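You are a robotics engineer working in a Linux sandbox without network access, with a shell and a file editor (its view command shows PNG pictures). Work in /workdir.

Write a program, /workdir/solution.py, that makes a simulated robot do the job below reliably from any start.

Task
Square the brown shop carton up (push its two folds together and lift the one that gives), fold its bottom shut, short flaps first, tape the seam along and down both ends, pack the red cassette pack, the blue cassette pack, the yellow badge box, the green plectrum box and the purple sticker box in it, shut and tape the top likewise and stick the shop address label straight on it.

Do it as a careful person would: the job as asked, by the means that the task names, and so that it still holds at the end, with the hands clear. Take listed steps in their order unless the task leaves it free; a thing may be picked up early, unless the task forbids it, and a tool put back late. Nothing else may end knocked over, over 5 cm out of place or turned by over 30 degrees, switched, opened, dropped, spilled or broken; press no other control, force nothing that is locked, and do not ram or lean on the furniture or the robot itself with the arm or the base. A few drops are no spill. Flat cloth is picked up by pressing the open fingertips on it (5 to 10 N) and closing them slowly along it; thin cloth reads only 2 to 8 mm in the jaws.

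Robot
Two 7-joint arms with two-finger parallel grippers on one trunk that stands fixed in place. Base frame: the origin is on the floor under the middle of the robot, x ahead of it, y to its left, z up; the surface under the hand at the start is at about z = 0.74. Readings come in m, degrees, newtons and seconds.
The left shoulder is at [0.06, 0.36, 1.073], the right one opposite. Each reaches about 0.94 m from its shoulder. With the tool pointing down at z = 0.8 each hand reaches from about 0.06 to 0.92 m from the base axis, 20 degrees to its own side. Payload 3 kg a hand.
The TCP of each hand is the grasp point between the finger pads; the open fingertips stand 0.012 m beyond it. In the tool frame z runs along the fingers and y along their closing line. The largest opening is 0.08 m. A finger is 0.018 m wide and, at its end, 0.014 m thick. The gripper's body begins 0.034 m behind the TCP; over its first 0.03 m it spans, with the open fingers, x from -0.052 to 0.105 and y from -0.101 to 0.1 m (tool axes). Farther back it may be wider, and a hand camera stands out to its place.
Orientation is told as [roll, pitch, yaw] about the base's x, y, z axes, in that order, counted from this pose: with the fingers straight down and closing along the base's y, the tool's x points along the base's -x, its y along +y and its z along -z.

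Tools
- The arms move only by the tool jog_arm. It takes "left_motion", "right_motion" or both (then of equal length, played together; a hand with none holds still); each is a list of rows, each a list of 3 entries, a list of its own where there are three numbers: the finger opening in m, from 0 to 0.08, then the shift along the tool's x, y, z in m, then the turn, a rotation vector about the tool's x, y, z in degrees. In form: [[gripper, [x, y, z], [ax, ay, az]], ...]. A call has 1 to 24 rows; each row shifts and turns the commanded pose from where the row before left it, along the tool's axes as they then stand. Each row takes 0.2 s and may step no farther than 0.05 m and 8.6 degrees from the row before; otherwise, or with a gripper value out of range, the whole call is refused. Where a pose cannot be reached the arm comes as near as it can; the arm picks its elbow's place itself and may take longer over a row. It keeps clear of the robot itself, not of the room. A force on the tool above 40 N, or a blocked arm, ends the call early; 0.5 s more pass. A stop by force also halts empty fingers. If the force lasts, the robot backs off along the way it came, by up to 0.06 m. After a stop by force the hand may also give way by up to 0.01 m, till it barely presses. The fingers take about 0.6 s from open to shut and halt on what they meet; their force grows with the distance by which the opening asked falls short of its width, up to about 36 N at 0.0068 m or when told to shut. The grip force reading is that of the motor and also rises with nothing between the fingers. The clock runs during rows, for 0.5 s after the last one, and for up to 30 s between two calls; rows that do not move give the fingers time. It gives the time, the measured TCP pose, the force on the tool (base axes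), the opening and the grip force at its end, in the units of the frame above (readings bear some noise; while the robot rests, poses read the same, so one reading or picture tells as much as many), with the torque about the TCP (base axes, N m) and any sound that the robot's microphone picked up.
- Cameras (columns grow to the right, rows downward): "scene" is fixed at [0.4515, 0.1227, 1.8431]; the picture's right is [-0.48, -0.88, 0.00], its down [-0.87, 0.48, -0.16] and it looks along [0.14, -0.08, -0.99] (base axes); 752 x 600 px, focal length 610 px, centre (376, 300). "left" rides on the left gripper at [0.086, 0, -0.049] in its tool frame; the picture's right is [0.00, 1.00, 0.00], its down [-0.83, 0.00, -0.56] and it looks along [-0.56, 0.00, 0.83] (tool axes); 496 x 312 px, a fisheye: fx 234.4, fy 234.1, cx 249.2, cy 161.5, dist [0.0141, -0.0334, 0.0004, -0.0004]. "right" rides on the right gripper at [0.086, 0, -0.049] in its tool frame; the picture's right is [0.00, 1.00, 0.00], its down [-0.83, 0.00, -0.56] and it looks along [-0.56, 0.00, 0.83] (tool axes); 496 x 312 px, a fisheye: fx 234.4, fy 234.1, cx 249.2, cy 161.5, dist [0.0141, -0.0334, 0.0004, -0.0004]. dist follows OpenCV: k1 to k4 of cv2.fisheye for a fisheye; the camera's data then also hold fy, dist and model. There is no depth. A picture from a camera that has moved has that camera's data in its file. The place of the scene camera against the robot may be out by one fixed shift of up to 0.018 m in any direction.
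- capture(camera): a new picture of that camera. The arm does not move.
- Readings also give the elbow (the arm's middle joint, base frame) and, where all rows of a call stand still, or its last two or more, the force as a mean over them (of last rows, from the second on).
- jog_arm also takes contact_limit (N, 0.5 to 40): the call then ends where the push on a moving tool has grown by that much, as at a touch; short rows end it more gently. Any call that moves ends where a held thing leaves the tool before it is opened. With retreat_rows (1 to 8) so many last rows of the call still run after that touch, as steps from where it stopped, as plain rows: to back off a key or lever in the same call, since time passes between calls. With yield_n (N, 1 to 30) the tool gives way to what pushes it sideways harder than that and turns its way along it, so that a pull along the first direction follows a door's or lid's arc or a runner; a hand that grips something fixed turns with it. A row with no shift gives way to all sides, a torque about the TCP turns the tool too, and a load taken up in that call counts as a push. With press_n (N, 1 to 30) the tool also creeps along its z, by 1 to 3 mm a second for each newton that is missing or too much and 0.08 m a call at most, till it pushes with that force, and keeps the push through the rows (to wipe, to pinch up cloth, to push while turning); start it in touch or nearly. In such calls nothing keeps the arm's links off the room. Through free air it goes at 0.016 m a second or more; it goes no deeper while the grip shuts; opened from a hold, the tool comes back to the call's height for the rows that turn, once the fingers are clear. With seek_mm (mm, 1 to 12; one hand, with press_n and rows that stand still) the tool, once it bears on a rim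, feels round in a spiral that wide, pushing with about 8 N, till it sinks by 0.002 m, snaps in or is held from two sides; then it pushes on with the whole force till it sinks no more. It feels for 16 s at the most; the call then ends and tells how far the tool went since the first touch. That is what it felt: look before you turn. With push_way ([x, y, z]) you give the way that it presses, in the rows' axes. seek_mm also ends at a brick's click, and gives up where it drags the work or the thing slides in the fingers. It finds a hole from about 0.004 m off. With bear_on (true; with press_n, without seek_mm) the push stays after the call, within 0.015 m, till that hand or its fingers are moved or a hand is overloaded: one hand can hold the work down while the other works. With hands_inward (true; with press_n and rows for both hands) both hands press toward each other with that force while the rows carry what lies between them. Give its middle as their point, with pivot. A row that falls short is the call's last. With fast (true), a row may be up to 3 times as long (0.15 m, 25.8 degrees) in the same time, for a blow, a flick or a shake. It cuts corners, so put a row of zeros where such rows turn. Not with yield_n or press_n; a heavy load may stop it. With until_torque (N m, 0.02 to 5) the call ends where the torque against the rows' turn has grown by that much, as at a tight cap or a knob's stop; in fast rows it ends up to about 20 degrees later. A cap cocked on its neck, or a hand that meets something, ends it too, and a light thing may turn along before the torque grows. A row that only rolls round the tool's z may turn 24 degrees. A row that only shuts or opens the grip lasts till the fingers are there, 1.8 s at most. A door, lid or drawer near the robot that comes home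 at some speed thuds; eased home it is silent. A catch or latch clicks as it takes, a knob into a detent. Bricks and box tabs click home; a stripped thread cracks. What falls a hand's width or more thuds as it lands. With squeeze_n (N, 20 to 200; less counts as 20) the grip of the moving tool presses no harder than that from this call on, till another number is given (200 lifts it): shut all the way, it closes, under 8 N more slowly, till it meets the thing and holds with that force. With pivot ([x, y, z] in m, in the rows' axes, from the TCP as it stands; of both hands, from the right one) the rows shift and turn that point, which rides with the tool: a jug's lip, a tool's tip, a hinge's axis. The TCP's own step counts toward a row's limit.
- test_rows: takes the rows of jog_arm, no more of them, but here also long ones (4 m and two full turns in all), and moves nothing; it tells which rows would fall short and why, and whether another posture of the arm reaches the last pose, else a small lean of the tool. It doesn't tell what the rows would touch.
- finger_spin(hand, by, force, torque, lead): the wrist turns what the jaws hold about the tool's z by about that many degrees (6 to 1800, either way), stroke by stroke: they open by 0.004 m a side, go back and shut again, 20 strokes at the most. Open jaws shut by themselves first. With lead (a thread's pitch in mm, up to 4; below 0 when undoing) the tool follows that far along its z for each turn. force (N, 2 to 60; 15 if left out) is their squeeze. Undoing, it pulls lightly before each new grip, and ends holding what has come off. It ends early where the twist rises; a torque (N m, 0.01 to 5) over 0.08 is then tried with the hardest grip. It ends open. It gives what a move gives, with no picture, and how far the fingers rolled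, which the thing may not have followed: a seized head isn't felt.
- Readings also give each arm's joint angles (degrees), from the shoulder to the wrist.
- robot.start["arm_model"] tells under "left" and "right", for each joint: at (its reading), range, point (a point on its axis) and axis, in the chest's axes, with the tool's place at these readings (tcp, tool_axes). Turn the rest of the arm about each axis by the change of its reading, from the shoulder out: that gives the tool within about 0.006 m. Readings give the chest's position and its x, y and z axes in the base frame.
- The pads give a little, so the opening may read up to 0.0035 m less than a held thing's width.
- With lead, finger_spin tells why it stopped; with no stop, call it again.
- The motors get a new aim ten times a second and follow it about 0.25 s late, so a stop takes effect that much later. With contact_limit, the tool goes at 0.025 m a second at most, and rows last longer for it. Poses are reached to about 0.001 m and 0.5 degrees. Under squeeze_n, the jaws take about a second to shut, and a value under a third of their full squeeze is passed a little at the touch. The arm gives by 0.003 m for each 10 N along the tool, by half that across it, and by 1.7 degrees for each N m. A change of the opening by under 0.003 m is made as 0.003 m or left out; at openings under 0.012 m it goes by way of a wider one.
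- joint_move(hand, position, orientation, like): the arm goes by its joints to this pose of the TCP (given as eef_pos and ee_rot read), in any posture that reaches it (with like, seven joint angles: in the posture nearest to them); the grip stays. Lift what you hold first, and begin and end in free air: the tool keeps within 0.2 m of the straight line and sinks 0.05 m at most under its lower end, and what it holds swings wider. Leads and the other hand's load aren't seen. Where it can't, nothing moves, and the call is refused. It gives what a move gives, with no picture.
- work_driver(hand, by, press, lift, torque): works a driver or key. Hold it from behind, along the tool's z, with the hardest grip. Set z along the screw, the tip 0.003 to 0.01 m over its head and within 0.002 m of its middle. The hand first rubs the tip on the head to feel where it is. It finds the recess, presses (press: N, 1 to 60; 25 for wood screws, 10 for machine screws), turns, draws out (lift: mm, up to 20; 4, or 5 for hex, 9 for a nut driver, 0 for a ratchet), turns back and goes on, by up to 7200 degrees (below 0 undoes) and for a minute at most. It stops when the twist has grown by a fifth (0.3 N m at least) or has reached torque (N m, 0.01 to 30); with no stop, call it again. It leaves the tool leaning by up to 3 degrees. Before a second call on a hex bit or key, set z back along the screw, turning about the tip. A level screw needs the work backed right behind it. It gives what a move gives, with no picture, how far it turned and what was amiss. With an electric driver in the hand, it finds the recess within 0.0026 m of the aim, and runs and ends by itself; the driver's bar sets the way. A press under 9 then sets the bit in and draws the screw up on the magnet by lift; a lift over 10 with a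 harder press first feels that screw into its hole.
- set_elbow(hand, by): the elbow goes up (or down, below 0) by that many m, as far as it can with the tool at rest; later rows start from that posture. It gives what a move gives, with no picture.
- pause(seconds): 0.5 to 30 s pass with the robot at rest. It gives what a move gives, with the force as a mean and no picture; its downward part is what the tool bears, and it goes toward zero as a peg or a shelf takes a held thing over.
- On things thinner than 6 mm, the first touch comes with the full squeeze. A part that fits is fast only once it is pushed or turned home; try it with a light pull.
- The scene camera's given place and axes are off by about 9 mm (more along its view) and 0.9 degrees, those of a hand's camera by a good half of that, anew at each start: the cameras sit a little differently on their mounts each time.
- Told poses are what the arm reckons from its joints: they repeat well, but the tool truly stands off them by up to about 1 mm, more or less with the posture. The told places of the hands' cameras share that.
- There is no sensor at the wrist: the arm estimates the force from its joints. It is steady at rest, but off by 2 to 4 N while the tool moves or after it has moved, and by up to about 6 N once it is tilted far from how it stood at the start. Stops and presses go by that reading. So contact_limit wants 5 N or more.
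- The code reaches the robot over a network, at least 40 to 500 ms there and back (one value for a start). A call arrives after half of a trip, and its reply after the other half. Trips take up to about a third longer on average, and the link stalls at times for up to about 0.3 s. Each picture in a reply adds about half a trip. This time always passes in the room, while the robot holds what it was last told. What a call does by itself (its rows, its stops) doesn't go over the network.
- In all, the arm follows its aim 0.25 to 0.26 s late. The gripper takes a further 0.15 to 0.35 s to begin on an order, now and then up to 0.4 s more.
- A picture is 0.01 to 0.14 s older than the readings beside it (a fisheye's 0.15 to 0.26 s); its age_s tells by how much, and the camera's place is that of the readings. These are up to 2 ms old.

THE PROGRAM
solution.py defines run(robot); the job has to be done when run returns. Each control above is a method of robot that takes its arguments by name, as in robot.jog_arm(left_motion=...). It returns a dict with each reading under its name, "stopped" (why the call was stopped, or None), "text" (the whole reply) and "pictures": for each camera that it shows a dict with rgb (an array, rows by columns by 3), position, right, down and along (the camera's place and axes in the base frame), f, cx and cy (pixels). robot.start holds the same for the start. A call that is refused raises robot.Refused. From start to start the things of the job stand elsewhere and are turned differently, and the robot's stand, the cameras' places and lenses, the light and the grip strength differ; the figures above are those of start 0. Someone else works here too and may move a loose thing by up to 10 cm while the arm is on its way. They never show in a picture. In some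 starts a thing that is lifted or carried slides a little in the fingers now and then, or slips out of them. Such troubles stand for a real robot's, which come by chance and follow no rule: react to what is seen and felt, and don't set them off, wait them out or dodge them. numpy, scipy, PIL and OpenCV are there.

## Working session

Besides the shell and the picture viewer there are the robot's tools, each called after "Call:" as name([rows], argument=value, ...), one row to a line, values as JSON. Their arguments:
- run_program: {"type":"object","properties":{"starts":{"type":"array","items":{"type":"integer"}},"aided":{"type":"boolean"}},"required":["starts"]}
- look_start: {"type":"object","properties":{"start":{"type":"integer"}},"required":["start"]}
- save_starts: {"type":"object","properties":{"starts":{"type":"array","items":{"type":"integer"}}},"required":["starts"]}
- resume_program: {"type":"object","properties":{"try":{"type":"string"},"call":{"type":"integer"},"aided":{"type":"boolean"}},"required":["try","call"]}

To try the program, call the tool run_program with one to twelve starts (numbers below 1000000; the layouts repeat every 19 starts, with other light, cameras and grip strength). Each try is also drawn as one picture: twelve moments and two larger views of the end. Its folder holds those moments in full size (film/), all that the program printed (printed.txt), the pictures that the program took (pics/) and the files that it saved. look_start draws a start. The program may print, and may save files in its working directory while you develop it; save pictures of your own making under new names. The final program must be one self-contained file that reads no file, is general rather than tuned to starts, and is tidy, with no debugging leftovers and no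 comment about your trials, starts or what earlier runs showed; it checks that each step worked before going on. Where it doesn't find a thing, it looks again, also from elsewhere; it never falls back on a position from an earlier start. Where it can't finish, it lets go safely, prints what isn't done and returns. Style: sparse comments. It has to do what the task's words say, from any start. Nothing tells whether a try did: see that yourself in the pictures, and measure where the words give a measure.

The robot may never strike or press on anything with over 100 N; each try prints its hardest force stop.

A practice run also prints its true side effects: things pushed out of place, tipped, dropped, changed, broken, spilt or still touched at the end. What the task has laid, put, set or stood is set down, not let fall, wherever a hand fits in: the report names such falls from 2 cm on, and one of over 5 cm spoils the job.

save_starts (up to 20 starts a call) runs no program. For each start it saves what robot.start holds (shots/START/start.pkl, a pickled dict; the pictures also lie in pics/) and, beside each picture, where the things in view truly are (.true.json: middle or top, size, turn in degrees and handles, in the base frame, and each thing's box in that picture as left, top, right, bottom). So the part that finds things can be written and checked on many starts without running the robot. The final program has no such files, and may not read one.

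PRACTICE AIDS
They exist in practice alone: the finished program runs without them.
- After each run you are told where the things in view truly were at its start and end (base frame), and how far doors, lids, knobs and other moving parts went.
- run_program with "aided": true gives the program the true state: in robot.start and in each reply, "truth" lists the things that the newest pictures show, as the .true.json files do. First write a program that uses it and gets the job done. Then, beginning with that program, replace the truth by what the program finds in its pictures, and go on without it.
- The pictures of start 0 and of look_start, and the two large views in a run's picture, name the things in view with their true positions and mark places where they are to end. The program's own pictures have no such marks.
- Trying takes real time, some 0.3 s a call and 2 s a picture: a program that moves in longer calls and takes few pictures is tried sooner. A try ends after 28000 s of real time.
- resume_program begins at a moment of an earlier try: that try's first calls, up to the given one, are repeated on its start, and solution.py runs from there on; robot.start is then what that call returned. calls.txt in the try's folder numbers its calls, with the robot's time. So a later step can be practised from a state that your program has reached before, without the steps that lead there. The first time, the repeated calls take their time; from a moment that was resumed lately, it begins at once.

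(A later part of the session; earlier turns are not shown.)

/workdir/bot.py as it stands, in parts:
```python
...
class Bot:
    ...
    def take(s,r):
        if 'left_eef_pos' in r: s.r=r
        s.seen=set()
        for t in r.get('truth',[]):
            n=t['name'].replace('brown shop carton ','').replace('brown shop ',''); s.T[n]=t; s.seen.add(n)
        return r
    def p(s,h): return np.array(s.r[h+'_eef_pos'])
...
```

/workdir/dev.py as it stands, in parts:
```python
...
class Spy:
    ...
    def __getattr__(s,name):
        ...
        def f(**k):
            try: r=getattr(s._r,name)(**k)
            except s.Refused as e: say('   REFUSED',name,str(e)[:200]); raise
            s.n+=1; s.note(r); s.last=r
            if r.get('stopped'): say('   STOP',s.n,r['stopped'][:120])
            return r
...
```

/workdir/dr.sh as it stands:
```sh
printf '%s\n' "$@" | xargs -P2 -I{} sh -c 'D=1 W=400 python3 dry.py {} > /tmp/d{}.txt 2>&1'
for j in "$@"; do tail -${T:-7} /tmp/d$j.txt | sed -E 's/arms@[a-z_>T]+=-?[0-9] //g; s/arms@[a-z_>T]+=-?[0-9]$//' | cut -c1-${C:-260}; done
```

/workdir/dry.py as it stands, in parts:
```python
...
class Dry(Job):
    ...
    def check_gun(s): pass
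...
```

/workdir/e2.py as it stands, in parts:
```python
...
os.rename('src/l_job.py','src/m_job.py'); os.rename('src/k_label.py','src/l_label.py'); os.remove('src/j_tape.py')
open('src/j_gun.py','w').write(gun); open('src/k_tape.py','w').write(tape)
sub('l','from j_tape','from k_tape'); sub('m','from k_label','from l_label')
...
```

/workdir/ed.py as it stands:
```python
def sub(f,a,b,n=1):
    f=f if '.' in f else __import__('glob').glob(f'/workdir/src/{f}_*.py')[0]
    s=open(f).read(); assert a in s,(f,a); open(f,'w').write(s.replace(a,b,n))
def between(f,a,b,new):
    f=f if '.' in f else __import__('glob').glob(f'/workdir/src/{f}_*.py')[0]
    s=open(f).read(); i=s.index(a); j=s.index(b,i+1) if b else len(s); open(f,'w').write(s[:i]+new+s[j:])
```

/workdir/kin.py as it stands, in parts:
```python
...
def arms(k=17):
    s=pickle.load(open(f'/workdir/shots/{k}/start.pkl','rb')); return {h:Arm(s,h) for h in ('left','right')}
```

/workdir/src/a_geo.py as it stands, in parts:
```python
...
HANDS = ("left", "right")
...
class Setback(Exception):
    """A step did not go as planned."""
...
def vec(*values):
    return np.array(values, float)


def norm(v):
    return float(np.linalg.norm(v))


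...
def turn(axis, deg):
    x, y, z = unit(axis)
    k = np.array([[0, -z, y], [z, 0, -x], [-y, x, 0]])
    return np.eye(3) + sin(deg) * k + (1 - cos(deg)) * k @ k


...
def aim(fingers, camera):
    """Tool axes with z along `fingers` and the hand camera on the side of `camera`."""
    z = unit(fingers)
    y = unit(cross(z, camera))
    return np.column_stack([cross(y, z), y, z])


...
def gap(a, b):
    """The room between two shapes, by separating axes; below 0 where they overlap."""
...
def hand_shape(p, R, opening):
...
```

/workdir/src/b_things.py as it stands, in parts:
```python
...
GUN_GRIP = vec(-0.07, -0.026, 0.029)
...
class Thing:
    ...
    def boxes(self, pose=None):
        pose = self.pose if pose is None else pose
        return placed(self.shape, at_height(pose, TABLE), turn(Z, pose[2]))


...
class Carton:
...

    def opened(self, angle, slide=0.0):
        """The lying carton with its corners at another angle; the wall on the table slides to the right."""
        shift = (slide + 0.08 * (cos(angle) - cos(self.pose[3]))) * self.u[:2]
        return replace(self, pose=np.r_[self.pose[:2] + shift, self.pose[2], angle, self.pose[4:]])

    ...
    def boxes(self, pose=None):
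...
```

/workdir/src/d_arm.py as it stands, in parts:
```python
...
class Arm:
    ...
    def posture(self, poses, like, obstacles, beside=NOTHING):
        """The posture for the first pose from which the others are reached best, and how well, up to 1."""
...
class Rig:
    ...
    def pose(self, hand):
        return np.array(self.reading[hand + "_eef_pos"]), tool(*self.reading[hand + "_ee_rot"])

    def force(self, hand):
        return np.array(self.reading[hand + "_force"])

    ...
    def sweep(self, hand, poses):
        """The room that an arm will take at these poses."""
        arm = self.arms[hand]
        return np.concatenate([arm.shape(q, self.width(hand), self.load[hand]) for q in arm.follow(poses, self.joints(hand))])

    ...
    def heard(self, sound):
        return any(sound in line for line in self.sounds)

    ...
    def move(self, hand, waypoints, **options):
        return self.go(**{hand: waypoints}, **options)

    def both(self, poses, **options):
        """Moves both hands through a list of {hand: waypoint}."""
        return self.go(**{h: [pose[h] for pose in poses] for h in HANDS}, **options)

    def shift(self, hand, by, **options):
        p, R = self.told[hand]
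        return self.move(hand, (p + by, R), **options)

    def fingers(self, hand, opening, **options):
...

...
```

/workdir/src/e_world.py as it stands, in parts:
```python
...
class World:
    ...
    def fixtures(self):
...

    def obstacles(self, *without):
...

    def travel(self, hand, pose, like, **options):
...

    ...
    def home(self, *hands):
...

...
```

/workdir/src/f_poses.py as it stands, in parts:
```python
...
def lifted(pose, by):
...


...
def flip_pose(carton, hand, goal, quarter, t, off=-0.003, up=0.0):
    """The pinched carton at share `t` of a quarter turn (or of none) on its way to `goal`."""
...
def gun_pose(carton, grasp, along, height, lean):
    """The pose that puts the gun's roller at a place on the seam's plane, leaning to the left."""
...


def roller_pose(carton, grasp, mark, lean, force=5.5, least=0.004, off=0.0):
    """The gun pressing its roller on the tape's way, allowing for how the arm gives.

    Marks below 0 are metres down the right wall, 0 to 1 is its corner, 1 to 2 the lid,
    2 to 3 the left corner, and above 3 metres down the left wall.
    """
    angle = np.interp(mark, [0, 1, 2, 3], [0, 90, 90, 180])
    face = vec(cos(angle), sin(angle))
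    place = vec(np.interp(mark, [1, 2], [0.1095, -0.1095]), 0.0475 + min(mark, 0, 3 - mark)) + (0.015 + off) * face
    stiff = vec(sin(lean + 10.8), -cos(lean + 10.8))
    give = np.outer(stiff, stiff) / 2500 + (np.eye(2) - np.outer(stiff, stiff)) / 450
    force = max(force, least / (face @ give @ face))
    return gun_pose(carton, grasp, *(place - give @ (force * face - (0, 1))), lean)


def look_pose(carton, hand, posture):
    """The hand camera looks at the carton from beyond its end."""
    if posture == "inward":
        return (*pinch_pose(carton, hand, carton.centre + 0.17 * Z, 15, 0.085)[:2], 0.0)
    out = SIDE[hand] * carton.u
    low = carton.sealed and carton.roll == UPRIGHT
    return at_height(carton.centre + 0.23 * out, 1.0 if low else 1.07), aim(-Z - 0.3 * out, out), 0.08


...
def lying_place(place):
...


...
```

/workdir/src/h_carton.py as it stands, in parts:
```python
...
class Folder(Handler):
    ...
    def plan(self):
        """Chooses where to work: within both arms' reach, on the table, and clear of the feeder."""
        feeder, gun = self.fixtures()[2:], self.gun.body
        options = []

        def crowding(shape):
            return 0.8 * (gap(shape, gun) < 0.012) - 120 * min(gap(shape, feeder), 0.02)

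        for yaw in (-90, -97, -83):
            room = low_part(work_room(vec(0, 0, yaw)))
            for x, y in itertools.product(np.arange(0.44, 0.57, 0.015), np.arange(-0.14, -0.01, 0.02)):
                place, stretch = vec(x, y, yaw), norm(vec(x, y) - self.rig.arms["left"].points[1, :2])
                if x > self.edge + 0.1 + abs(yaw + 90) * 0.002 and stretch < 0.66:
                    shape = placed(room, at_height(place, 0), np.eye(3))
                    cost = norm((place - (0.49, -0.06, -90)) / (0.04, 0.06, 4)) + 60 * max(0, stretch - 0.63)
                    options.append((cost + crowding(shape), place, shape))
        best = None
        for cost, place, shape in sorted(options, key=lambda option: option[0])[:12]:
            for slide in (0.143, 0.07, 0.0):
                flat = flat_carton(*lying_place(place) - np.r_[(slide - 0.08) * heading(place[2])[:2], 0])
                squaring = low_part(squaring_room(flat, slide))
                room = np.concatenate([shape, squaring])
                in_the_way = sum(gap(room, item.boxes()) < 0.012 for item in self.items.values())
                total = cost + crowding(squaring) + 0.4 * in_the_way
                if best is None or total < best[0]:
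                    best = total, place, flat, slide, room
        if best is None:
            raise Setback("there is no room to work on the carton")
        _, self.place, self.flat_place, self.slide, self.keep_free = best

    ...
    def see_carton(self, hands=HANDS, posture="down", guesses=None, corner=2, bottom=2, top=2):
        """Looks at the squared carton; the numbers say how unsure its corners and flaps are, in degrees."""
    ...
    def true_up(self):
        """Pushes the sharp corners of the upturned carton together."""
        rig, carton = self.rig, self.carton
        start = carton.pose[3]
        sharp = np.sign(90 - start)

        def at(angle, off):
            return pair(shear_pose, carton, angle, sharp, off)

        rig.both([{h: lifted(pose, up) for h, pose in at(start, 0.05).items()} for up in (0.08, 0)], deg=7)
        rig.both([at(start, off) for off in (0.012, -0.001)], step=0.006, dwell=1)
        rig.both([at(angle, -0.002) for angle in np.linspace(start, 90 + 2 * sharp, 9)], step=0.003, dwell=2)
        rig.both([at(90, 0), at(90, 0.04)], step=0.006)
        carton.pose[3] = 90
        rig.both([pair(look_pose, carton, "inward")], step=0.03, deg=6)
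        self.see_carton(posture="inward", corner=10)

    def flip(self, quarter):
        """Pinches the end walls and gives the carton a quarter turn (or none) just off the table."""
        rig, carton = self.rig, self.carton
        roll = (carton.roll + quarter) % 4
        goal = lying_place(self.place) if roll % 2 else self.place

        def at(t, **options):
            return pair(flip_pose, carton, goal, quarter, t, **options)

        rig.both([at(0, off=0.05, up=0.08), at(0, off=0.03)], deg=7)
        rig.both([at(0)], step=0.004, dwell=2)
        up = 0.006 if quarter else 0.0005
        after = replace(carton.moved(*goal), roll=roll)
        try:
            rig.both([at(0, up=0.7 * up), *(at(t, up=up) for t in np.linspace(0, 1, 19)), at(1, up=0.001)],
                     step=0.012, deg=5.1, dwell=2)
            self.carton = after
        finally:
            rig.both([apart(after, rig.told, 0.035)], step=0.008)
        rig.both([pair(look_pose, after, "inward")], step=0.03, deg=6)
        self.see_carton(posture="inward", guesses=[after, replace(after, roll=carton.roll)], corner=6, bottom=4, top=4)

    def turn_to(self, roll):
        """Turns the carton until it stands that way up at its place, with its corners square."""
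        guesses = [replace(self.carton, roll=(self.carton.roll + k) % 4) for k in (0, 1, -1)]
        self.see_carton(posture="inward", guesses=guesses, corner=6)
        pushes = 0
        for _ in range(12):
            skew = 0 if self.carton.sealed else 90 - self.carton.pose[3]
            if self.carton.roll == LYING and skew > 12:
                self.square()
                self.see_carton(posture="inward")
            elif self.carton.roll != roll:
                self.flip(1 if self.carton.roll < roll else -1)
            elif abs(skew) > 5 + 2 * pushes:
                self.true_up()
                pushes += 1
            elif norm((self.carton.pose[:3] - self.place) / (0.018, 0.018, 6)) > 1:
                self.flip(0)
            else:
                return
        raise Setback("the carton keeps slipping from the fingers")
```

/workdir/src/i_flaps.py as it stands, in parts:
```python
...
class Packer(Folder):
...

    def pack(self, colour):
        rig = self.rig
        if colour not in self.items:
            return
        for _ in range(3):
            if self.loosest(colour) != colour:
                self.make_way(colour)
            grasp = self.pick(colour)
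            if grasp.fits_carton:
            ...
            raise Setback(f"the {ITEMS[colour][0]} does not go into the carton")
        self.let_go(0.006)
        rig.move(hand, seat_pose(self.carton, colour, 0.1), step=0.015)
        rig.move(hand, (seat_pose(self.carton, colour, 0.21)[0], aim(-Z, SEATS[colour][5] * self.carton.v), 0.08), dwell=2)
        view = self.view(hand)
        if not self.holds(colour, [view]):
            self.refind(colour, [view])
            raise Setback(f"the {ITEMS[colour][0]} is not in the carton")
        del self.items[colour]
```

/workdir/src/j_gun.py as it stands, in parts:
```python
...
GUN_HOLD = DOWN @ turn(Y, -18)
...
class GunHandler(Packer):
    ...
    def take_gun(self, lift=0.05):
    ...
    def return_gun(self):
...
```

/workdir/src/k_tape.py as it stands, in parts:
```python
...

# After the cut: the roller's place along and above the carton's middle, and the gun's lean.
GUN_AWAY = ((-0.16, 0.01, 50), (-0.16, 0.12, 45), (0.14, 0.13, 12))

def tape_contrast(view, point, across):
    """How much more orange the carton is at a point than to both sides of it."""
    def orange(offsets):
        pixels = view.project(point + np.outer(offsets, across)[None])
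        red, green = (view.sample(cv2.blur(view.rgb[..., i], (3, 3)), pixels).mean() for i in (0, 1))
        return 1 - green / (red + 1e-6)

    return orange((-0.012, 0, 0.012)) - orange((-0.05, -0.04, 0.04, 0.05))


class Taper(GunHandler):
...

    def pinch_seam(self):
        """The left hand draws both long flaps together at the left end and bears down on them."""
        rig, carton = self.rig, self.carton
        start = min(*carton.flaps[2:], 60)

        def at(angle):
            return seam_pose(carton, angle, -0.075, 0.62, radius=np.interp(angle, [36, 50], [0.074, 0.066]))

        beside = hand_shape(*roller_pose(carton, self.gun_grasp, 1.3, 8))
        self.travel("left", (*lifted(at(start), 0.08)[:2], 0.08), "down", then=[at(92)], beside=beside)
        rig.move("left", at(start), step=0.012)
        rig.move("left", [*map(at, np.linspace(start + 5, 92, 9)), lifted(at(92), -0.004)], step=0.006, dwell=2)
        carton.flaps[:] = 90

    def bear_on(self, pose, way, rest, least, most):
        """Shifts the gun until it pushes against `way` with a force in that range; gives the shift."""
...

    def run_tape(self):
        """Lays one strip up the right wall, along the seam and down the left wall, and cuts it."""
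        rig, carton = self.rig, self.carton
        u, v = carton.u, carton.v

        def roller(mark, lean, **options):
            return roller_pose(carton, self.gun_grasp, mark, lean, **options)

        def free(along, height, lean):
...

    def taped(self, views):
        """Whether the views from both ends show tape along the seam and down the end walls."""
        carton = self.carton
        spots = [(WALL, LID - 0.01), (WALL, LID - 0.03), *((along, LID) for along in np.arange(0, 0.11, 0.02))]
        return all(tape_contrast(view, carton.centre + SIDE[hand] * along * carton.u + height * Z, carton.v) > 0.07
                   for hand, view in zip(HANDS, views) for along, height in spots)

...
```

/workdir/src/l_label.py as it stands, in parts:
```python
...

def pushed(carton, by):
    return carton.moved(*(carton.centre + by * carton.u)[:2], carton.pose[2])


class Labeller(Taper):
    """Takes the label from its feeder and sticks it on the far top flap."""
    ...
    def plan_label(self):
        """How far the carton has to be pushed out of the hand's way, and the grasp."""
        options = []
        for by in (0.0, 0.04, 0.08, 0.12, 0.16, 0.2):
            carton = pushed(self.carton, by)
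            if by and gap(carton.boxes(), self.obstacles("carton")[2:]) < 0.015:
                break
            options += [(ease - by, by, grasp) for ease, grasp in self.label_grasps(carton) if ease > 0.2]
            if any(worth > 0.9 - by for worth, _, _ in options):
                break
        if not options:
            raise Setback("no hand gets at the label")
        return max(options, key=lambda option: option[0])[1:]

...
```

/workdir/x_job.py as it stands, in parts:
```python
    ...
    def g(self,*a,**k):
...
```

View /workdir/v/a.png

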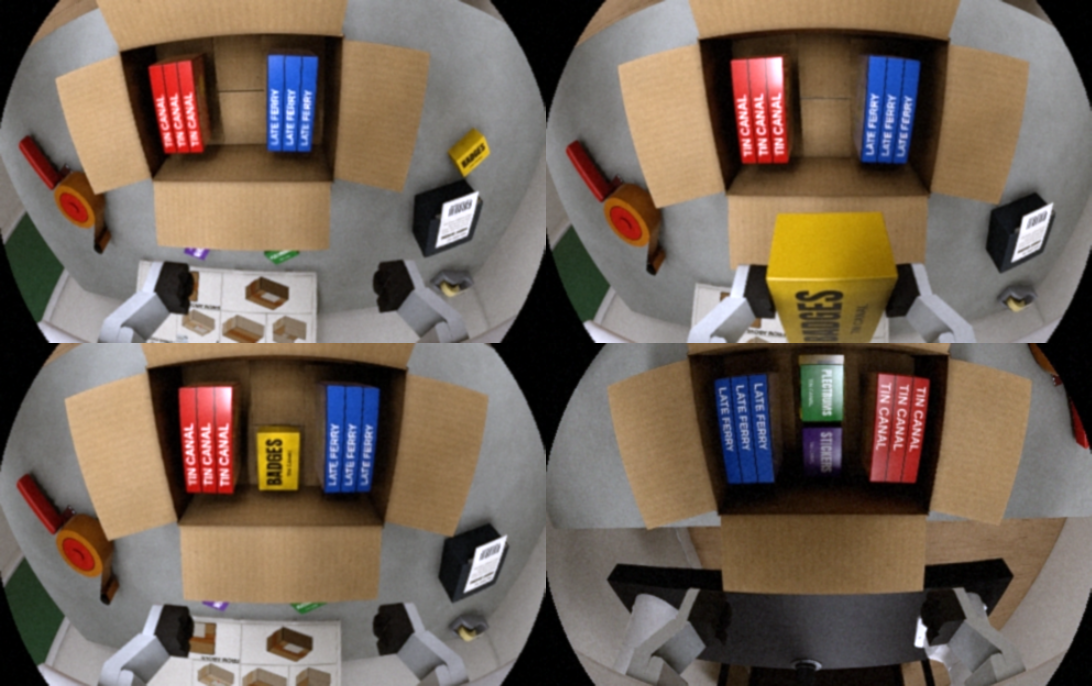

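```bash
cd /workdir; cp -r src /tmp/src_112; python3 - <<'E'
from ed import *
import re
s=open('src/f_poses.py').read()
a=s.index('def roller_pose'); b=s.index('def look_pose')
open('src/f_poses.py','w').write(s[:a]+s[b:])
s=open('src/k_tape.py').read()
a=s.index('# After the cut'); b=s.index('def tape_contrast')
s=s[:a]+'''# The roller's way: along and above the carton's middle, and the gun's lean. It lies a little inside
# the carton, by as much as arm and grip give under the roller's load.
UP_THE_RIGHT_END = ((0.114, 0.005, 8), (0.114, 0.045, 8), (0.1124, 0.0496, 8), (0.1105, 0.0542, 8),
                    (0.1086, 0.0578, 8), (0.107, 0.06, 8), (0.093, 0.059, 8))
ALONG_THE_SEAM = ((0.041, 0.059, 8), (-0.03, 0.0575, 35), (-0.113, 0.057, 40))
OFF_THE_SEAM = ((-0.113, 0.069, 40), (-0.115, 0.069, 60))
ROUND_THE_CORNER = ((-0.129, 0.063, 64), (-0.135, 0.051, 68), (-0.135, 0.041, 70))
DOWN_THE_LEFT_END = ((-0.1213, 0.041, 70), (-0.1213, 0.031, 70), (-0.1213, 0.018, 70), (-0.1213, 0.004, 70))
CUTTING = tuple((-0.121, 0.0, lean) for lean in (55, 48, 42, 38, 34, 31, 28))
GUN_AWAY = ((-0.16, 0.01, 50), (-0.16, 0.12, 45), (0.14, 0.13, 12))


'''+s[b:]
a=s.index('        beside = hand_shape(*roller_pose'); b=s.index('\n',a)
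s=s[:a]+'        beside = hand_shape(*self.gun_at(ALONG_THE_SEAM[0]))'+s[b:]
s=s.replace('''    def pinch_seam(self):''','''    def gun_at(self, point):
        return gun_pose(self.carton, self.gun_grasp, *point)

    def guide(self, points, **options):
        self.rig.move("right", [self.gun_at(point) for point in points], **options)

    def correct_grasp(self, longer=0.0, higher=0.0):
        """Notes that the roller stands elsewhere against the hand than it was thought to."""
        p, R = self.gun_grasp
        self.gun_grasp = p + R @ vec(longer, higher, 0), R

    def pinch_seam(self):''')
a=s.index('    def run_tape'); b=s.index('    def taped')
s=s[:a]+'''    def meet_left_end(self, rest):
        """Sets the roller against the left wall below its edge, and notes where it finds the wall."""
        rig, u = self.rig, self.carton.u
        for _ in range(3):
            self.guide([ROUND_THE_CORNER[-1], DOWN_THE_LEFT_END[0]], step=0.004, dwell=1)
            further = self.bear_on(self.gun_at(DOWN_THE_LEFT_END[0]), -u, rest, 4.5, 8.5)
            if (rig.force("right") - rest)[2] < 3.5:
                self.carton = self.carton.shifted(-further * u)
                return
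            rig.shift("right", -0.02 * u, step=0.005)
            self.correct_grasp(higher=0.008)
        raise Setback("the roller does not get past the carton's edge")

    def run_tape(self):
        """Lays one strip up the right wall, along the seam and down the left wall, and cuts it."""
        rig, centre, u, v = self.rig, self.carton.centre, self.carton.u, self.carton.v
        self.guide([(0.14, 0.007, 8)], step=0.012, dwell=2)
        self.check_gun()
        rest = rig.force("right")
        rig.sounds.clear()
        self.guide(UP_THE_RIGHT_END[:1], step=0.006, dwell=2)
        self.guide(UP_THE_RIGHT_END[1:], step=0.003, dwell=1)
        self.correct_grasp(longer=self.bear_on(self.gun_at(UP_THE_RIGHT_END[-1]), Z, rest, 5.5, 10))
        self.guide(ALONG_THE_SEAM[:1], step=0.006, dwell=2)
        if not rig.heard("rip"):
            raise Setback("no tape comes off the roll")

        p, R = rig.told["left"]
        upright = aim(-Z, -u)
        aside = centre - 0.36 * u + 0.36 * Z + 0.1 * v, upright, 0.07
        hold = centre + 0.06 * u + 0.055 * Z, upright
        above = hold[0] + 0.29 * Z + 0.07 * v, aim(0.2 * u - Z, -u)
        rig.move("left", [(p + 0.03 * Z, R), (p + 0.08 * Z - 0.08 * u, R)], step=0.02)
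        beside = rig.sweep("right", [self.gun_at(way[-1]) for way in (ALONG_THE_SEAM, ROUND_THE_CORNER, DOWN_THE_LEFT_END, CUTTING)])
        self.travel("left", aside, "down", then=[above, hold], beside=beside)
        self.guide(ALONG_THE_SEAM[1:], step=0.007, dwell=2)
        self.guide(OFF_THE_SEAM, step=0.006, deg=4)
        rig.move("left", [above, lifted(hold, 0.016)])
        rig.move("left", hold, step=0.004, dwell=2)

        self.guide(ROUND_THE_CORNER, step=0.005)
        self.meet_left_end(rest)
        for point in DOWN_THE_LEFT_END[1:]:
            self.guide([point], step=0.004, dwell=1)
        rig.sounds.clear()
        for point in CUTTING:
            self.guide([point], step=0.005, deg=3, dwell=2)
            if rig.heard("snap") or norm(rig.force("right") - rest) > 25:
                break
        self.guide(GUN_AWAY[:1], step=0.01)
        rig.move("left", [lifted(hold, 0.03), above, aside])
        self.guide(GUN_AWAY[1:])

    def gun_way(self, carton):
        """How well the right arm guides the gun over a carton, and the poses from the best start on."""
        grasp = -GUN_HOLD.T @ GUN_GRIP, GUN_HOLD.T
        points = [*UP_THE_RIGHT_END[::5], *ALONG_THE_SEAM, ROUND_THE_CORNER[-1], DOWN_THE_LEFT_END[-1], CUTTING[3], *GUN_AWAY]
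        ways = [[gun_pose(carton, grasp, *point) for point in [(along, 0.02, 8), *points]] for along in (0.19, 0.15)]
        eases = [min(0.5, self.rig.arms["right"].posture(way, "gun", self.fixtures())[1]) for way in ways]
        return max(eases), ways[np.argmax(eases)]

    def bring_within_reach(self):
        """Slides the carton to the left or away if the right arm is too cramped for the gun where it stands."""
        if self.gun_way(self.carton)[0] > 0.1:
            return
        others = self.obstacles("carton")[2:]

        def worth(place):
            hands = [hand_shape(*flip_pose(self.carton, h, place, 0, 1, 0.035)) for h in HANDS]
            moved = self.carton.moved(*place)
            return min(self.gun_way(moved)[0], 50 * gap(np.concatenate([*hands, moved.boxes()]), others))

        goal = max((np.r_[self.place[:2] + by, -90] for by in ((0, 0), (0, 0.03), (0.02, 0.02), (0, 0.06))), key=worth)
        self.see_carton(posture="inward")
        self.flip(0, goal)

    def tape(self):
        self.bring_within_reach()
        self.take_gun()
        ready, *then = self.gun_way(self.carton)[1]
        self.travel("right", ready, "gun", then=then)
        self.check_gun()
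        self.see_carton(["left"])
        self.pinch_seam()
        self.run_tape()
        self.home("left")
        self.rig.move("right", [lifted(ready, 0.08), ready], step=0.025)
        self.return_gun()

'''+s[b:]
open('src/k_tape.py','w').write(s)
sub('b','''    def opened(self''','''    def shifted(self, by):
        return self.moved(*(self.pose[:2] + by[:2]), self.pose[2])

    def opened(self''')
sub('l','''def pushed(carton, by):
    return carton.moved(*(carton.centre + by * carton.u)[:2], carton.pose[2])


''','')
sub('l','pushed(self.carton, by)','self.carton.shifted(by * self.carton.u)')
sub('l','pushed(carton, by)','carton.shifted(by * carton.u)')
sub('h','''    def flip(self, quarter):''','''    def flip(self, quarter, goal=None):''')
sub('h','''        goal = lying_place(self.place) if roll % 2 else self.place
''','''        if goal is None:
            goal = lying_place(self.place) if roll % 2 else self.place
''')
sub('h','''        rig.both([at(angle, -0.002) for angle in np.linspace(start, 90 + 2 * sharp, 9)], step=0.003, dwell=2)
        rig.both([at(90, 0), at(90, 0.04)], step=0.006)''','''        end = 90 - 2 * sharp
        rig.both([at(angle, -0.002) for angle in np.linspace(start, end, 9)], step=0.003, dwell=2)
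        rig.both([at(end, 0.04)], step=0.006)''')
sub('h','abs(skew) > 5 + 2 * pushes','abs(skew) > 6 + 2 * pushes')
sub('h','''                place, stretch = vec(x, y, yaw), norm(vec(x, y) - self.rig.arms["left"].points[1, :2])
''','''                place = vec(x, y, yaw)
                stretch, cramp = (norm(place[:2] - self.rig.arms[h].points[1, :2]) for h in HANDS)
''')
sub('h','''                    cost = norm((place - (0.49, -0.06, -90)) / (0.04, 0.06, 4)) + 60 * max(0, stretch - 0.63)
''','''                    cost = norm((place - (0.49, -0.06, -90)) / (0.04, 0.06, 4))
                    cost += 60 * max(0, stretch - 0.63) + 30 * max(0, 0.46 - cramp)
''')
sub('i','''    def pack(self, colour):''','''    def part_packs(self, hand):
        """Opens the fingers between the two cassette packs, which makes room for the small boxes."""
        rig, carton = self.rig, self.carton
        R = aim(-Z, -carton.v)
        low = carton.centre + 0.01 * carton.v + 0.005 * Z, turn(R[:, 1], 11) @ R
        rig.move(hand, (*lifted(low, 0.08), 0.0), step=0.025, dwell=4)
        if not rig.move(hand, low, step=0.01, contact_limit=10):
            rig.move(hand, [(*low, opening) for opening in np.arange(0.02, 0.067, 0.005)], dwell=4)
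            rig.fingers(hand, 0.02)
        rig.move(hand, lifted(low, 0.08), step=0.012)
        rig.move(hand, lifted(low, 0.22))

    def pack(self, colour):''')
sub('i','''        del self.items[colour]''','''        del self.items[colour]
        if colour == "blue":
            self.part_packs(hand)''')
s=open('dev.py').read()
s=s.replace('''            if r.get('stopped')''','''            if 'left_eef_pos' in r:
                f1=lambda v,m=1:','.join('%.0f'%(x*m) for x in v); g=s.T.get('red tape gun',{}) if 'red tape gun' in s.seen else {}
                who='>'.join(f'{t.name}:{t.lineno}' for t in traceback.extract_stack() if t.name not in('f','g','call','_call2','play','go','move','both','shift','<lambda>','run','travel','swing') and t.filename==traceback.extract_stack()[-1].filename)[-40:]
                with open('all.txt','a') as o: print(s.n,'t%.0f'%s.t,name[:5],*[f"{h[0].upper()} {f1(r[h+'_eef_pos'],1e3)} r{f1(r[h+'_ee_rot'])} F{f1(r[h+'_force'])} w{r[h+'_width']*1e3:.1f} g{r[h+'_grip_force']:.0f} q{f1(r[h+'_joint angles'])}" for h in HANDS if h+'_motion' in k or k.get('hand')==h or name=='pause'],g and f"gun {f1(g['centre'],1e3)} {f1(g['handles'][0],1e3)}" or '',*[l[7:] for l in r['text'].splitlines() if 'heard' in l],who,file=o)
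            if r.get('stopped')''')
open('dev.py','w').write(s)
E
grep -n "roller_pose" src/*.py *.py | cut -c1-100; python3 build.py dev x_job.py; sed -n 70,110p dry.py | cut -c1-220; time ./dr.sh 7 15 17 1
```

```text
solution.py:1333:def roller_pose(carton, grasp, mark, lean, force=5.5, least=0.004, off=0.0):
solution.py:2254:        beside = hand_shape(*roller_pose(carton, self.gun_grasp, 1.3, 8))
solution.py:2277:            return roller_pose(carton, self.gun_grasp, mark, lean, **options)
solution.py:2325:        then = [roller_pose(carton, grasp, *at) for at in ((-0.044, 8), (1, 8), (1.
t2.py:12:    then=[roller_pose(c,grasp,*at) for at in ((-0.044, 8), (1, 8), (1.3, 8), (1.95, 55), (3
t7.py:15:            then = [roller_pose(k, grasp, *at) for at in ((-0.044, 8), (1, 8), (1.3, 8), (2
2768 lines
        s.carton.flaps[:]=e
        return Job.see_flaps(s,e,*a,**k)
if os.path.exists('/workdir/dry_extra.py'): exec(open('/workdir/dry_extra.py').read())
import l_label as k_label
class _C:
    def __init__(s,*a): pass
    def counts(s,*a): return 0,0,1
k_label.Cover=_C
g_items.misplaced=lambda *a:False
_post=Arm.posture
def post(s,poses,like,obstacles,beside=NOTHING):
    r=_post(s,poses,like,obstacles,beside)
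    if r[1]<0 and any(f.name=='travel' for f in traceback.extract_stack()) and os.environ.get('D'):
        print('  posture fails',s.hand,[p[0].round(2) for p in poses],poses[0][1][:,2].round(2),poses[0][1][:,0].round(2))
        for e,w in SWIVELS[:9]:
            q=s.solve(*poses[0][:2],like,vec(e,0,-e,0,w,0,-w))
            if q is None: print('   ',e,w,None); continue
            path=s.follow(poses[1:],q,13); print('   ',e,w,q.round(),len(path),[f"{s.slack(x):.0f}j{np.argmin(np.minimum(x-s.low,s.high-x))+1}/{gap(s.links(x),obstacles)*1e3:.0f}" for x in path])
    return r
Arm.posture=post
_as=Rig.astray
def as2(s,h):
    r=_as(s,h)
    if r and os.environ.get('D'): print('  short',h,s.pose(h)[0].round(3),s.told[h][0].round(3),round(norm(rotvec(s.pose(h)[1].T@s.told[h][1]))),s.joints(h).round())
    return r
Rig.astray=as2
def one(k):
    L=copy.deepcopy(unp('/workdir/layouts2.pkl')[k]); st=pickle.load(open(f'/workdir/shots/{k}/start.pkl','rb')); f=Fake(st); j=Dry(f); f.job=j; j.rig.reading=f.r; j.rig.told=dict(f.cmd)
    j.rig.wall=L.pop('wall'); j.__dict__.update(L); j.rig.heard=lambda x:x=='rip'; t0=time.time(); o=''
    j.gun=Gun(j.gun.shape,j.gun.pose)
    j.carton.pose[:2]+=0.08*j.carton.u[:2]
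    j.bare=L.get('bare',(GRID[...,0]>j.edge)&(GRID[...,1]<j.rig.wall-.12)&(GRID[...,0]<.8))
    for i,(name,step) in enumerate(j.steps()):
        if i>int(os.environ.get('STOP',99)): break
        try: step()
        except Exception as e:
            o=f' !! [{i}] {e!r} '+'>'.join(f'{t.name}:{t.lineno}' for t in traceback.extract_tb(e.__traceback__)[1:]); break
    return f"{k} {j.place} s{j.slide} n{f.n} {time.time()-t0:.0f}s{o} "+' '.join(f'{a}={b:.0f}' for a,b in f.notes.items())
if __name__=='__main__':
    from multiprocessing import Pool
    ks=[int(a) for a in sys.argv[1:]] or range(19)
7 [  0.44  -0.14 -90.  ] s0.07 n614 30s slackr4@travel>swing=2 slackr4@run_tape>guide=3 slackr4@seal>tape=1
15 [  0.44  -0.12 -90.  ] s0.143 n597 30s slackr4@travel>swing=2 slackr4@seal>tape=2
17 [  0.485  -0.06  -90.   ] s0.143 n540 19s 
1 [  0.485  -0.06  -90.   ] s0.143 n559 16s 
real	0m49.791s
user	1m31.511s
sys	0m0.445s
```

```bash
cd /workdir; cat > dry_extra.py <<'E'
_tp=Dry.tape
def _tape(s):
    s.carton=s.carton.moved(s.carton.pose[0]-.008,s.carton.pose[1]-.003,-93); print('before',s.carton.pose[:3],s.gun_way(s.carton)[0]); _tp(s); print('after',s.carton.pose[:3],s.gun_way(s.carton)[0])
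Dry.tape=_tape
E
./dr.sh 7 15; rm dry_extra.py
```

```text
before [  0.432  -0.143 -93.   ] 0.28829505825890794
after [  0.432  -0.143 -93.   ] 0.28829505825890794
before [  0.432  -0.143 -93.   ] -inf
after [  0.44  -0.08 -90.  ] 0.5
7 [  0.44  -0.14 -90.  ] s0.07 n637 34s slackr4@run_tape>guide=3 slackr4@seal>tape=0 slackr4@travel>swing=1 
before [  0.432  -0.123 -93.   ] 0.35389130405656505
after [  0.432  -0.123 -93.   ] 0.35389130405656505
before [  0.432  -0.123 -93.   ] -inf
after [  0.44  -0.09 -90.  ] 0.5
15 [  0.44  -0.12 -90.  ] s0.143 n618 34s slackr4@seal>tape=2 slackr4@travel>swing=2 
```

Call:
run_program(starts=[17,15], aided=true)

```text
start 17: the program ran to its end; ended at 536 s after 307 calls; force stops 0; side effects: none; picture: runs/113_start17/film.png
truly, at the start (base frame, m): brown shop carton middle [0.472, 0.066, 0.742], turned -92.0 degrees; red cassette pack middle [0.381, 0.33, 0.775], turned -93.0 degrees; brown shop carton inside top [0.43, 0.068, 0.823], turned -92.0 degrees; blue cassette pack middle [0.549, 0.438, 0.775], turned 129.0 degrees; yellow badge box middle [0.57, 0.323, 0.757], turned 136.0 degrees; green plectrum box middle [0.79, -0.01, 0.753], turned 125.0 degrees; purple sticker box middle [0.768, -0.171, 0.755], turned -30.0 degrees; shop address label middle [0.677, 0.302, 0.815], turned -74.0 degrees; brown shop carton back top flap middle [0.555, -0.097, 0.751], turned to 0.0 degrees (shut 90.0, open 0.0); brown shop carton back wall middle [0.466, -0.094, 0.751], turned to 178.0 degrees (shut 90.0, open 0.0); brown shop carton right top flap middle [0.55, -0.127, 0.745], turned to -0.0 degrees (shut 90.0, open 0.0); brown shop carton right wall middle [0.465, -0.124, 0.745], turned to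 2.0 degrees (shut 90.0, open 0.0); brown shop carton front top flap middle [0.561, 0.063, 0.742], turned to 0.0 degrees (shut 90.0, open 0.0); brown shop carton left top flap middle [0.558, 0.093, 0.748], turned to 0.0 degrees (shut 90.0, open 0.0); brown shop carton left wall middle [0.473, 0.096, 0.748], turned to 2.0 degrees (shut 90.0, open 0.0); brown shop carton back bottom flap middle [0.377, -0.09, 0.751], turned to 0.0 degrees (shut 90.0, open 0.0)
truly, at the end (base frame, m): brown shop carton middle [0.398, -0.063, 0.869], turned -89.0 degrees; red cassette pack middle [0.43, 0.409, 0.775], turned -90.0 degrees; brown shop carton inside top [0.479, -0.061, 0.911], turned -89.0 degrees; blue cassette pack middle [0.549, 0.438, 0.775], turned 129.0 degrees; yellow badge box middle [0.57, 0.323, 0.757], turned 136.0 degrees; green plectrum box middle [0.79, -0.01, 0.753], turned 125.0 degrees; purple sticker box middle [0.768, -0.171, 0.755], turned -30.0 degrees; shop address label middle [0.677, 0.302, 0.815], turned -74.0 degrees; brown shop carton left bottom flap middle [0.477, 0.007, 0.913], turned to 90.0 degrees (shut 90.0, open 0.0); brown shop carton left wall middle [0.478, 0.048, 0.869], turned to 87.9 degrees (shut 90.0, open 0.0); brown shop carton front bottom flap middle [0.438, -0.062, 0.917], turned to 90.2 degrees (shut 90.0, open 0.0); red tape gun middle [0.543, 0.083, 0.789], turned 136.0 degrees; brown shop carton back bottom flap middle [0.521, -0.066, 0.917], turned to 90.2 degrees (shut 90.0, open 0.0); brown shop carton left top flap middle [0.478, 0.048, 0.784], turned to -0.1 degrees (shut 90.0, open 0.0); brown shop carton back wall middle [0.561, -0.065, 0.869], turned to 92.1 degrees (shut 90.0, open 0.0); brown shop carton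 right bottom flap middle [0.482, -0.135, 0.913], turned to 90.0 degrees (shut 90.0, open 0.0)
truly, parts that move: brown shop carton back top flap turns from 90 (shut) to 0 (open) degrees: 0 at the start, 0 to 1.4 on the way, 1.2 at the end; brown shop carton back wall turns from 90 (shut) to 0 (open) degrees: 178 at the start, 45 to 178 on the way, 92.1 at the end; brown shop carton right top flap turns from 90 (shut) to 0 (open) degrees: -0 at the start, -0 to 0.1 on the way, 0.1 at the end; brown shop carton right wall turns from 90 (shut) to 0 (open) degrees: 2 at the start, 2 to 135 on the way, 87.9 at the end; brown shop carton front top flap turns from 90 (shut) to 0 (open) degrees: 0 at the start, 0 to 0.7 on the way, 0.7 at the end; brown shop carton left top flap turns from 90 (shut) to 0 (open) degrees: 0 at the start, -0.1 to 0 on the way, -0.1 at the end; brown shop carton left wall turns from 90 (shut) to 0 (open) degrees: 2 at the start, 2 to 135 on the way, 87.9 at the end; brown shop carton back bottom flap turns from 90 (shut) to 0 (open) degrees: 0 at the start, -3.3 to 90.3 on the way, 90.2 at the end

start 15: the program ran to its end; ended at 1387 s after 704 calls; force stops 0; side effects: none; picture: runs/113_start15/film.png
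truly, at the start (base frame, m): brown shop carton middle [0.41, -0.12, 0.742], turned -90.0 degrees; red cassette pack middle [0.313, 0.123, 0.775], turned 175.0 degrees; brown shop carton inside top [0.368, -0.12, 0.823], turned -90.0 degrees; blue cassette pack middle [0.29, 0.224, 0.775], turned 144.0 degrees; yellow badge box middle [0.599, 0.196, 0.757], turned -25.0 degrees; green plectrum box middle [0.515, 0.04, 0.753], turned 63.0 degrees; purple sticker box middle [0.661, -0.219, 0.755], turned 6.0 degrees; shop address label middle [0.605, 0.07, 0.815], turned -90.0 degrees; label feeder middle [0.631, 0.07, 0.777], turned -90.0 degrees; brown shop carton back top flap middle [0.499, -0.28, 0.751], turned to 0.0 degrees (shut 90.0, open 0.0); brown shop carton right top flap middle [0.495, -0.31, 0.745], turned to -0.0 degrees (shut 90.0, open 0.0); carton leaflet middle [0.849, -0.28, 0.873], turned -90.0 degrees; brown shop carton left top flap middle [0.495, -0.09, 0.748], turned to 0.0 degrees (shut 90.0, open 0.0); brown shop carton back wall middle [0.41, -0.28, 0.751], turned to 178.0 degrees (shut 90.0, open 0.0); brown shop carton right wall middle [0.41, -0.31, 0.745], turned to 2.0 degrees (shut 90.0, open 0.0); brown shop carton left wall middle [0.41, -0.09, 0.748], turned to 2.0 degrees (shut 90.0, open 0.0)
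truly, at the end (base frame, m): brown shop carton middle [0.509, -0.212, 0.79], turned -95.0 degrees; shop address label middle [0.467, -0.209, 0.84], turned -6.0 degrees; brown shop carton right top flap middle [0.42, -0.278, 0.834], turned to 89.9 degrees (shut 90.0, open 0.0); brown shop carton right wall middle [0.417, -0.319, 0.79], turned to 87.9 degrees (shut 90.0, open 0.0); brown shop carton back top flap middle [0.386, -0.206, 0.838], turned to 90.2 degrees (shut 90.0, open 0.0); brown shop carton front top flap middle [0.469, -0.208, 0.838], turned to 90.2 degrees (shut 90.0, open 0.0); red tape gun middle [0.534, -0.411, 0.769], turned 99.0 degrees; brown shop carton back wall middle [0.346, -0.203, 0.79], turned to 92.1 degrees (shut 90.0, open 0.0); brown shop carton left top flap middle [0.435, -0.137, 0.834], turned to 89.9 degrees (shut 90.0, open 0.0)
truly, parts that move: brown shop carton back top flap turns from 90 (shut) to 0 (open) degrees: 0 at the start, -110 to 90.3 on the way, 90.2 at the end; brown shop carton right top flap turns from 90 (shut) to 0 (open) degrees: -0 at the start, -125.5 to 92.8 on the way, 89.9 at the end; brown shop carton left top flap turns from 90 (shut) to 0 (open) degrees: 0 at the start, -124.6 to 92.5 on the way, 89.9 at the end; brown shop carton back wall turns from 90 (shut) to 0 (open) degrees: 178 at the start, 45 to 178 on the way, 92.1 at the end; brown shop carton right wall turns from 90 (shut) to 0 (open) degrees: 2 at the start, 2 to 135 on the way, 87.9 at the end; brown shop carton left wall turns from 90 (shut) to 0 (open) degrees: 2 at the start, 2 to 135 on the way, 87.9 at the end; brown shop carton back bottom flap turns from 90 (shut) to 0 (open) degrees: 0 at the start, 0 to 90.3 on the way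, 90 at the end; brown shop carton right bottom flap turns from 90 (shut) to 0 (open) degrees: -0 at the start, -0 to 93.3 on the way, 89.7 at the end
```

```bash
cd /workdir; cat > lg.sh <<'E'
n=${1:-$(ls -d runs/* | tail -1 | cut -c6-8)}; for d in runs/${n}_*; do echo "== $d $(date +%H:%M)"; grep -v "fit n\|refind\|feel_table\|bend_\|open_up\|fold_flaps\|  pack\[\|find_gun\|take_gun\|pinch_seam\|flip\[\|gap-[0-9] \|STOP.*row 5.*changed by\|find_label\|lay_label" $d/log.txt | sed -E "s/heard: //g; s/stopped in //; s/the force on the tool //; s/(changed by).*/\1/; s/\(the readings.*\)'\)//; s/^(\[[0-9]+\]) .* (n[0-9]+ t[0-9]+) cpu.*/\1 \2/; s/'//g" | cut -c1-${2:-200} | tr -s ' ' | awk '/^\[/{printf "\n%s",$0;next}{printf " |%s",$0}'; echo; done
E
chmod +x lg.sh; ./lg.sh
```

```text
== runs/113_start15 19:59

[0] n0 t0
[1] n10 t12 | plan n10 [ 0.44 -0.12 -90. ] slide 0.143 edge 0.212 wall 0.55 | pick[blue] n22 left 0 0 9 0.29 w0.0513 | pick[red] n37 left 0 0 0 0.29 w0.0509 | pick[green] n58 right 180 0 -20 0.29 w0.0388
[2] n89 t150
[3] n140 t259
[4] n163 t301
[5] n219 t413 | REFUSED joint_move it found no way there; nothing moved | bear_on[5.5, 10] n242 0.0000 F[ 2. -1.8 8.8] [rip, rip, rip, rip] | bear_on[4.5, 8.5] n254 0.0000 F[1.7 5.9 0.5] [rip, rip, rip, rip, rip, rip] | run_tape n263 [snap] | lay_gun n278 {centre: [0.424, -0.556, 0.769], yaw: 10.0, tilt: 0} | taped n287 True
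[6] n288 t562
[7] n321 t624
[8] n346 t684 | pick[red] n359 left 180 0 0 0.29 w0.0509
[9] n371 t730 | pick[blue] n380 left 180 0 0 0.29 w0.0509
[10] n399 t786 | pick[yellow] n408 left 270 0 0 0.29 w0.0684 | pick[yellow] n424 left 0 0 -9 0.29 w0.0448
[11] n436 t848 | pick[green] n449 right 0 0 0 0.29 w0.0388
[12] n465 t899 | pick[purple] n477 right 0 0 0 0.29 w0.0429
[13] n489 t940
[14] n558 t1090 | bear_on[5.5, 10] n583 0.0000 F[-1.9 -4.8 9. ] [rip, rip, rip, rip] | bear_on[4.5, 8.5] n595 -0.0009 F[ 0. 4.6 -0.7] [rip, rip, rip, rip, rip, rip] | run_tape n604 [snap] | REFUSED joint_move it found no way there; nothing moved | REFUSED joint_move it found no way there; nothing moved | REFUSED joint_move it found no way there; nothing moved | !! n609 Refusal(joint_move was refused: it found no way there; nothing moved) seal:2397>tape:2383>return_gun:2110>travel:1063>travel:1008>travel:1005>swing:1015>_call2:2736>call:859 | REFUSED joint_move it found no way there; nothing moved | REFUSED joint_move it found no way there; nothing moved | REFUSED joint_move it found no way there; nothing moved | !! recover n609 Refusal(joint_move was refused: it found no way there; nothing moved) recover:2605>put_gun_away:2151>return_gun:2110>travel:1063>travel:1008>travel:1005>swing:1015>_call2:2736>call:8 | taped n620 True
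[15] n621 t1230 | plan_label n621 0.08 left -1 [-53. -72. 114. 136. 123. 10. 57.] | plan_label n638 0.0 right -1 [-59. -65. 118. 128. 55. 1. -59.] | take_label n654 {centre: [0.541, 0.07, 0.963], yaw: -90.0, tilt: 49, foot_top_z: [0.922, 1.005]} | check_label n691 {centre: [0.467, -0.209, 0.84], yaw: -6.0, tilt: 0, foot_top_z: [0.84, 0.841]}
[16] n692 t1377 |end n697 t1386
== runs/113_start17 19:59

[0] n0 t0
[1] n10 t13 | plan n10 [ 0.485 -0.06 -90. ] slide 0.143 edge 0.316 wall 0.73 | misplaced n21 red [ 2484. 25020. 32112.] | pick[red] n32 left 180 0 0 0.29 w0.0510
[2] n62 t93
[3] n113 t194
[4] n136 t232
[5] n193 t337 | bear_on[5.5, 10] n218 0.0000 F[ 1. -4.6 8.1] [rip, rip, rip, rip] | bear_on[4.5, 8.5] n231 0.0000 F[-0.6 6.7 0.4] [rip, rip, rip, rip, rip, rip] | astray n244 right d[ -30.94 404.619 -153.33 ] rot37.1 F[ 0.7 -2.2 -3.6] q[ 43. 32. 36. 104. -99. 90. -101.] [ow 1 (row 1: the arm would meet the other arm; short by 0.035 m and 1.0 degree | !! n244 Setback(the right hand fell short) seal:2397>tape:2380>g:2703>run_tape:2347>guide:2264>move:931>go:908 | REFUSED joint_move it found no way there; nothing moved | REFUSED joint_move it found no way there; nothing moved | REFUSED joint_move it found no way there; nothing moved | !! recover n245 Refusal(joint_move was refused: it found no way there; nothing moved) recover:2605>put_gun_away:2150>home:1080>travel:1063>travel:1008>travel:1005>swing:1015>_call2:2736>call:859 | !! n246 Setback(no free way for the right arm) seal:2393>see_flaps:1902>see_carton:1732>bring_both:1074>travel:1063>travel:1005>route:989 | REFUSED joint_move it found no way there; nothing moved | REFUSED joint_move it found no way there; nothing moved | REFUSED joint_move it found no way there; nothing moved | !! recover n247 Refusal(joint_move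 was refused: it found no way there; nothing moved) recover:2605>put_gun_away:2148>search:1165>home:1080>travel:1063>travel:1008>travel:1005>swing:1015>_call2:2736> | taped n256 False | REFUSED joint_move it found no way there; nothing moved | REFUSED joint_move it found no way there; nothing moved | REFUSED joint_move it found no way there; nothing moved
```

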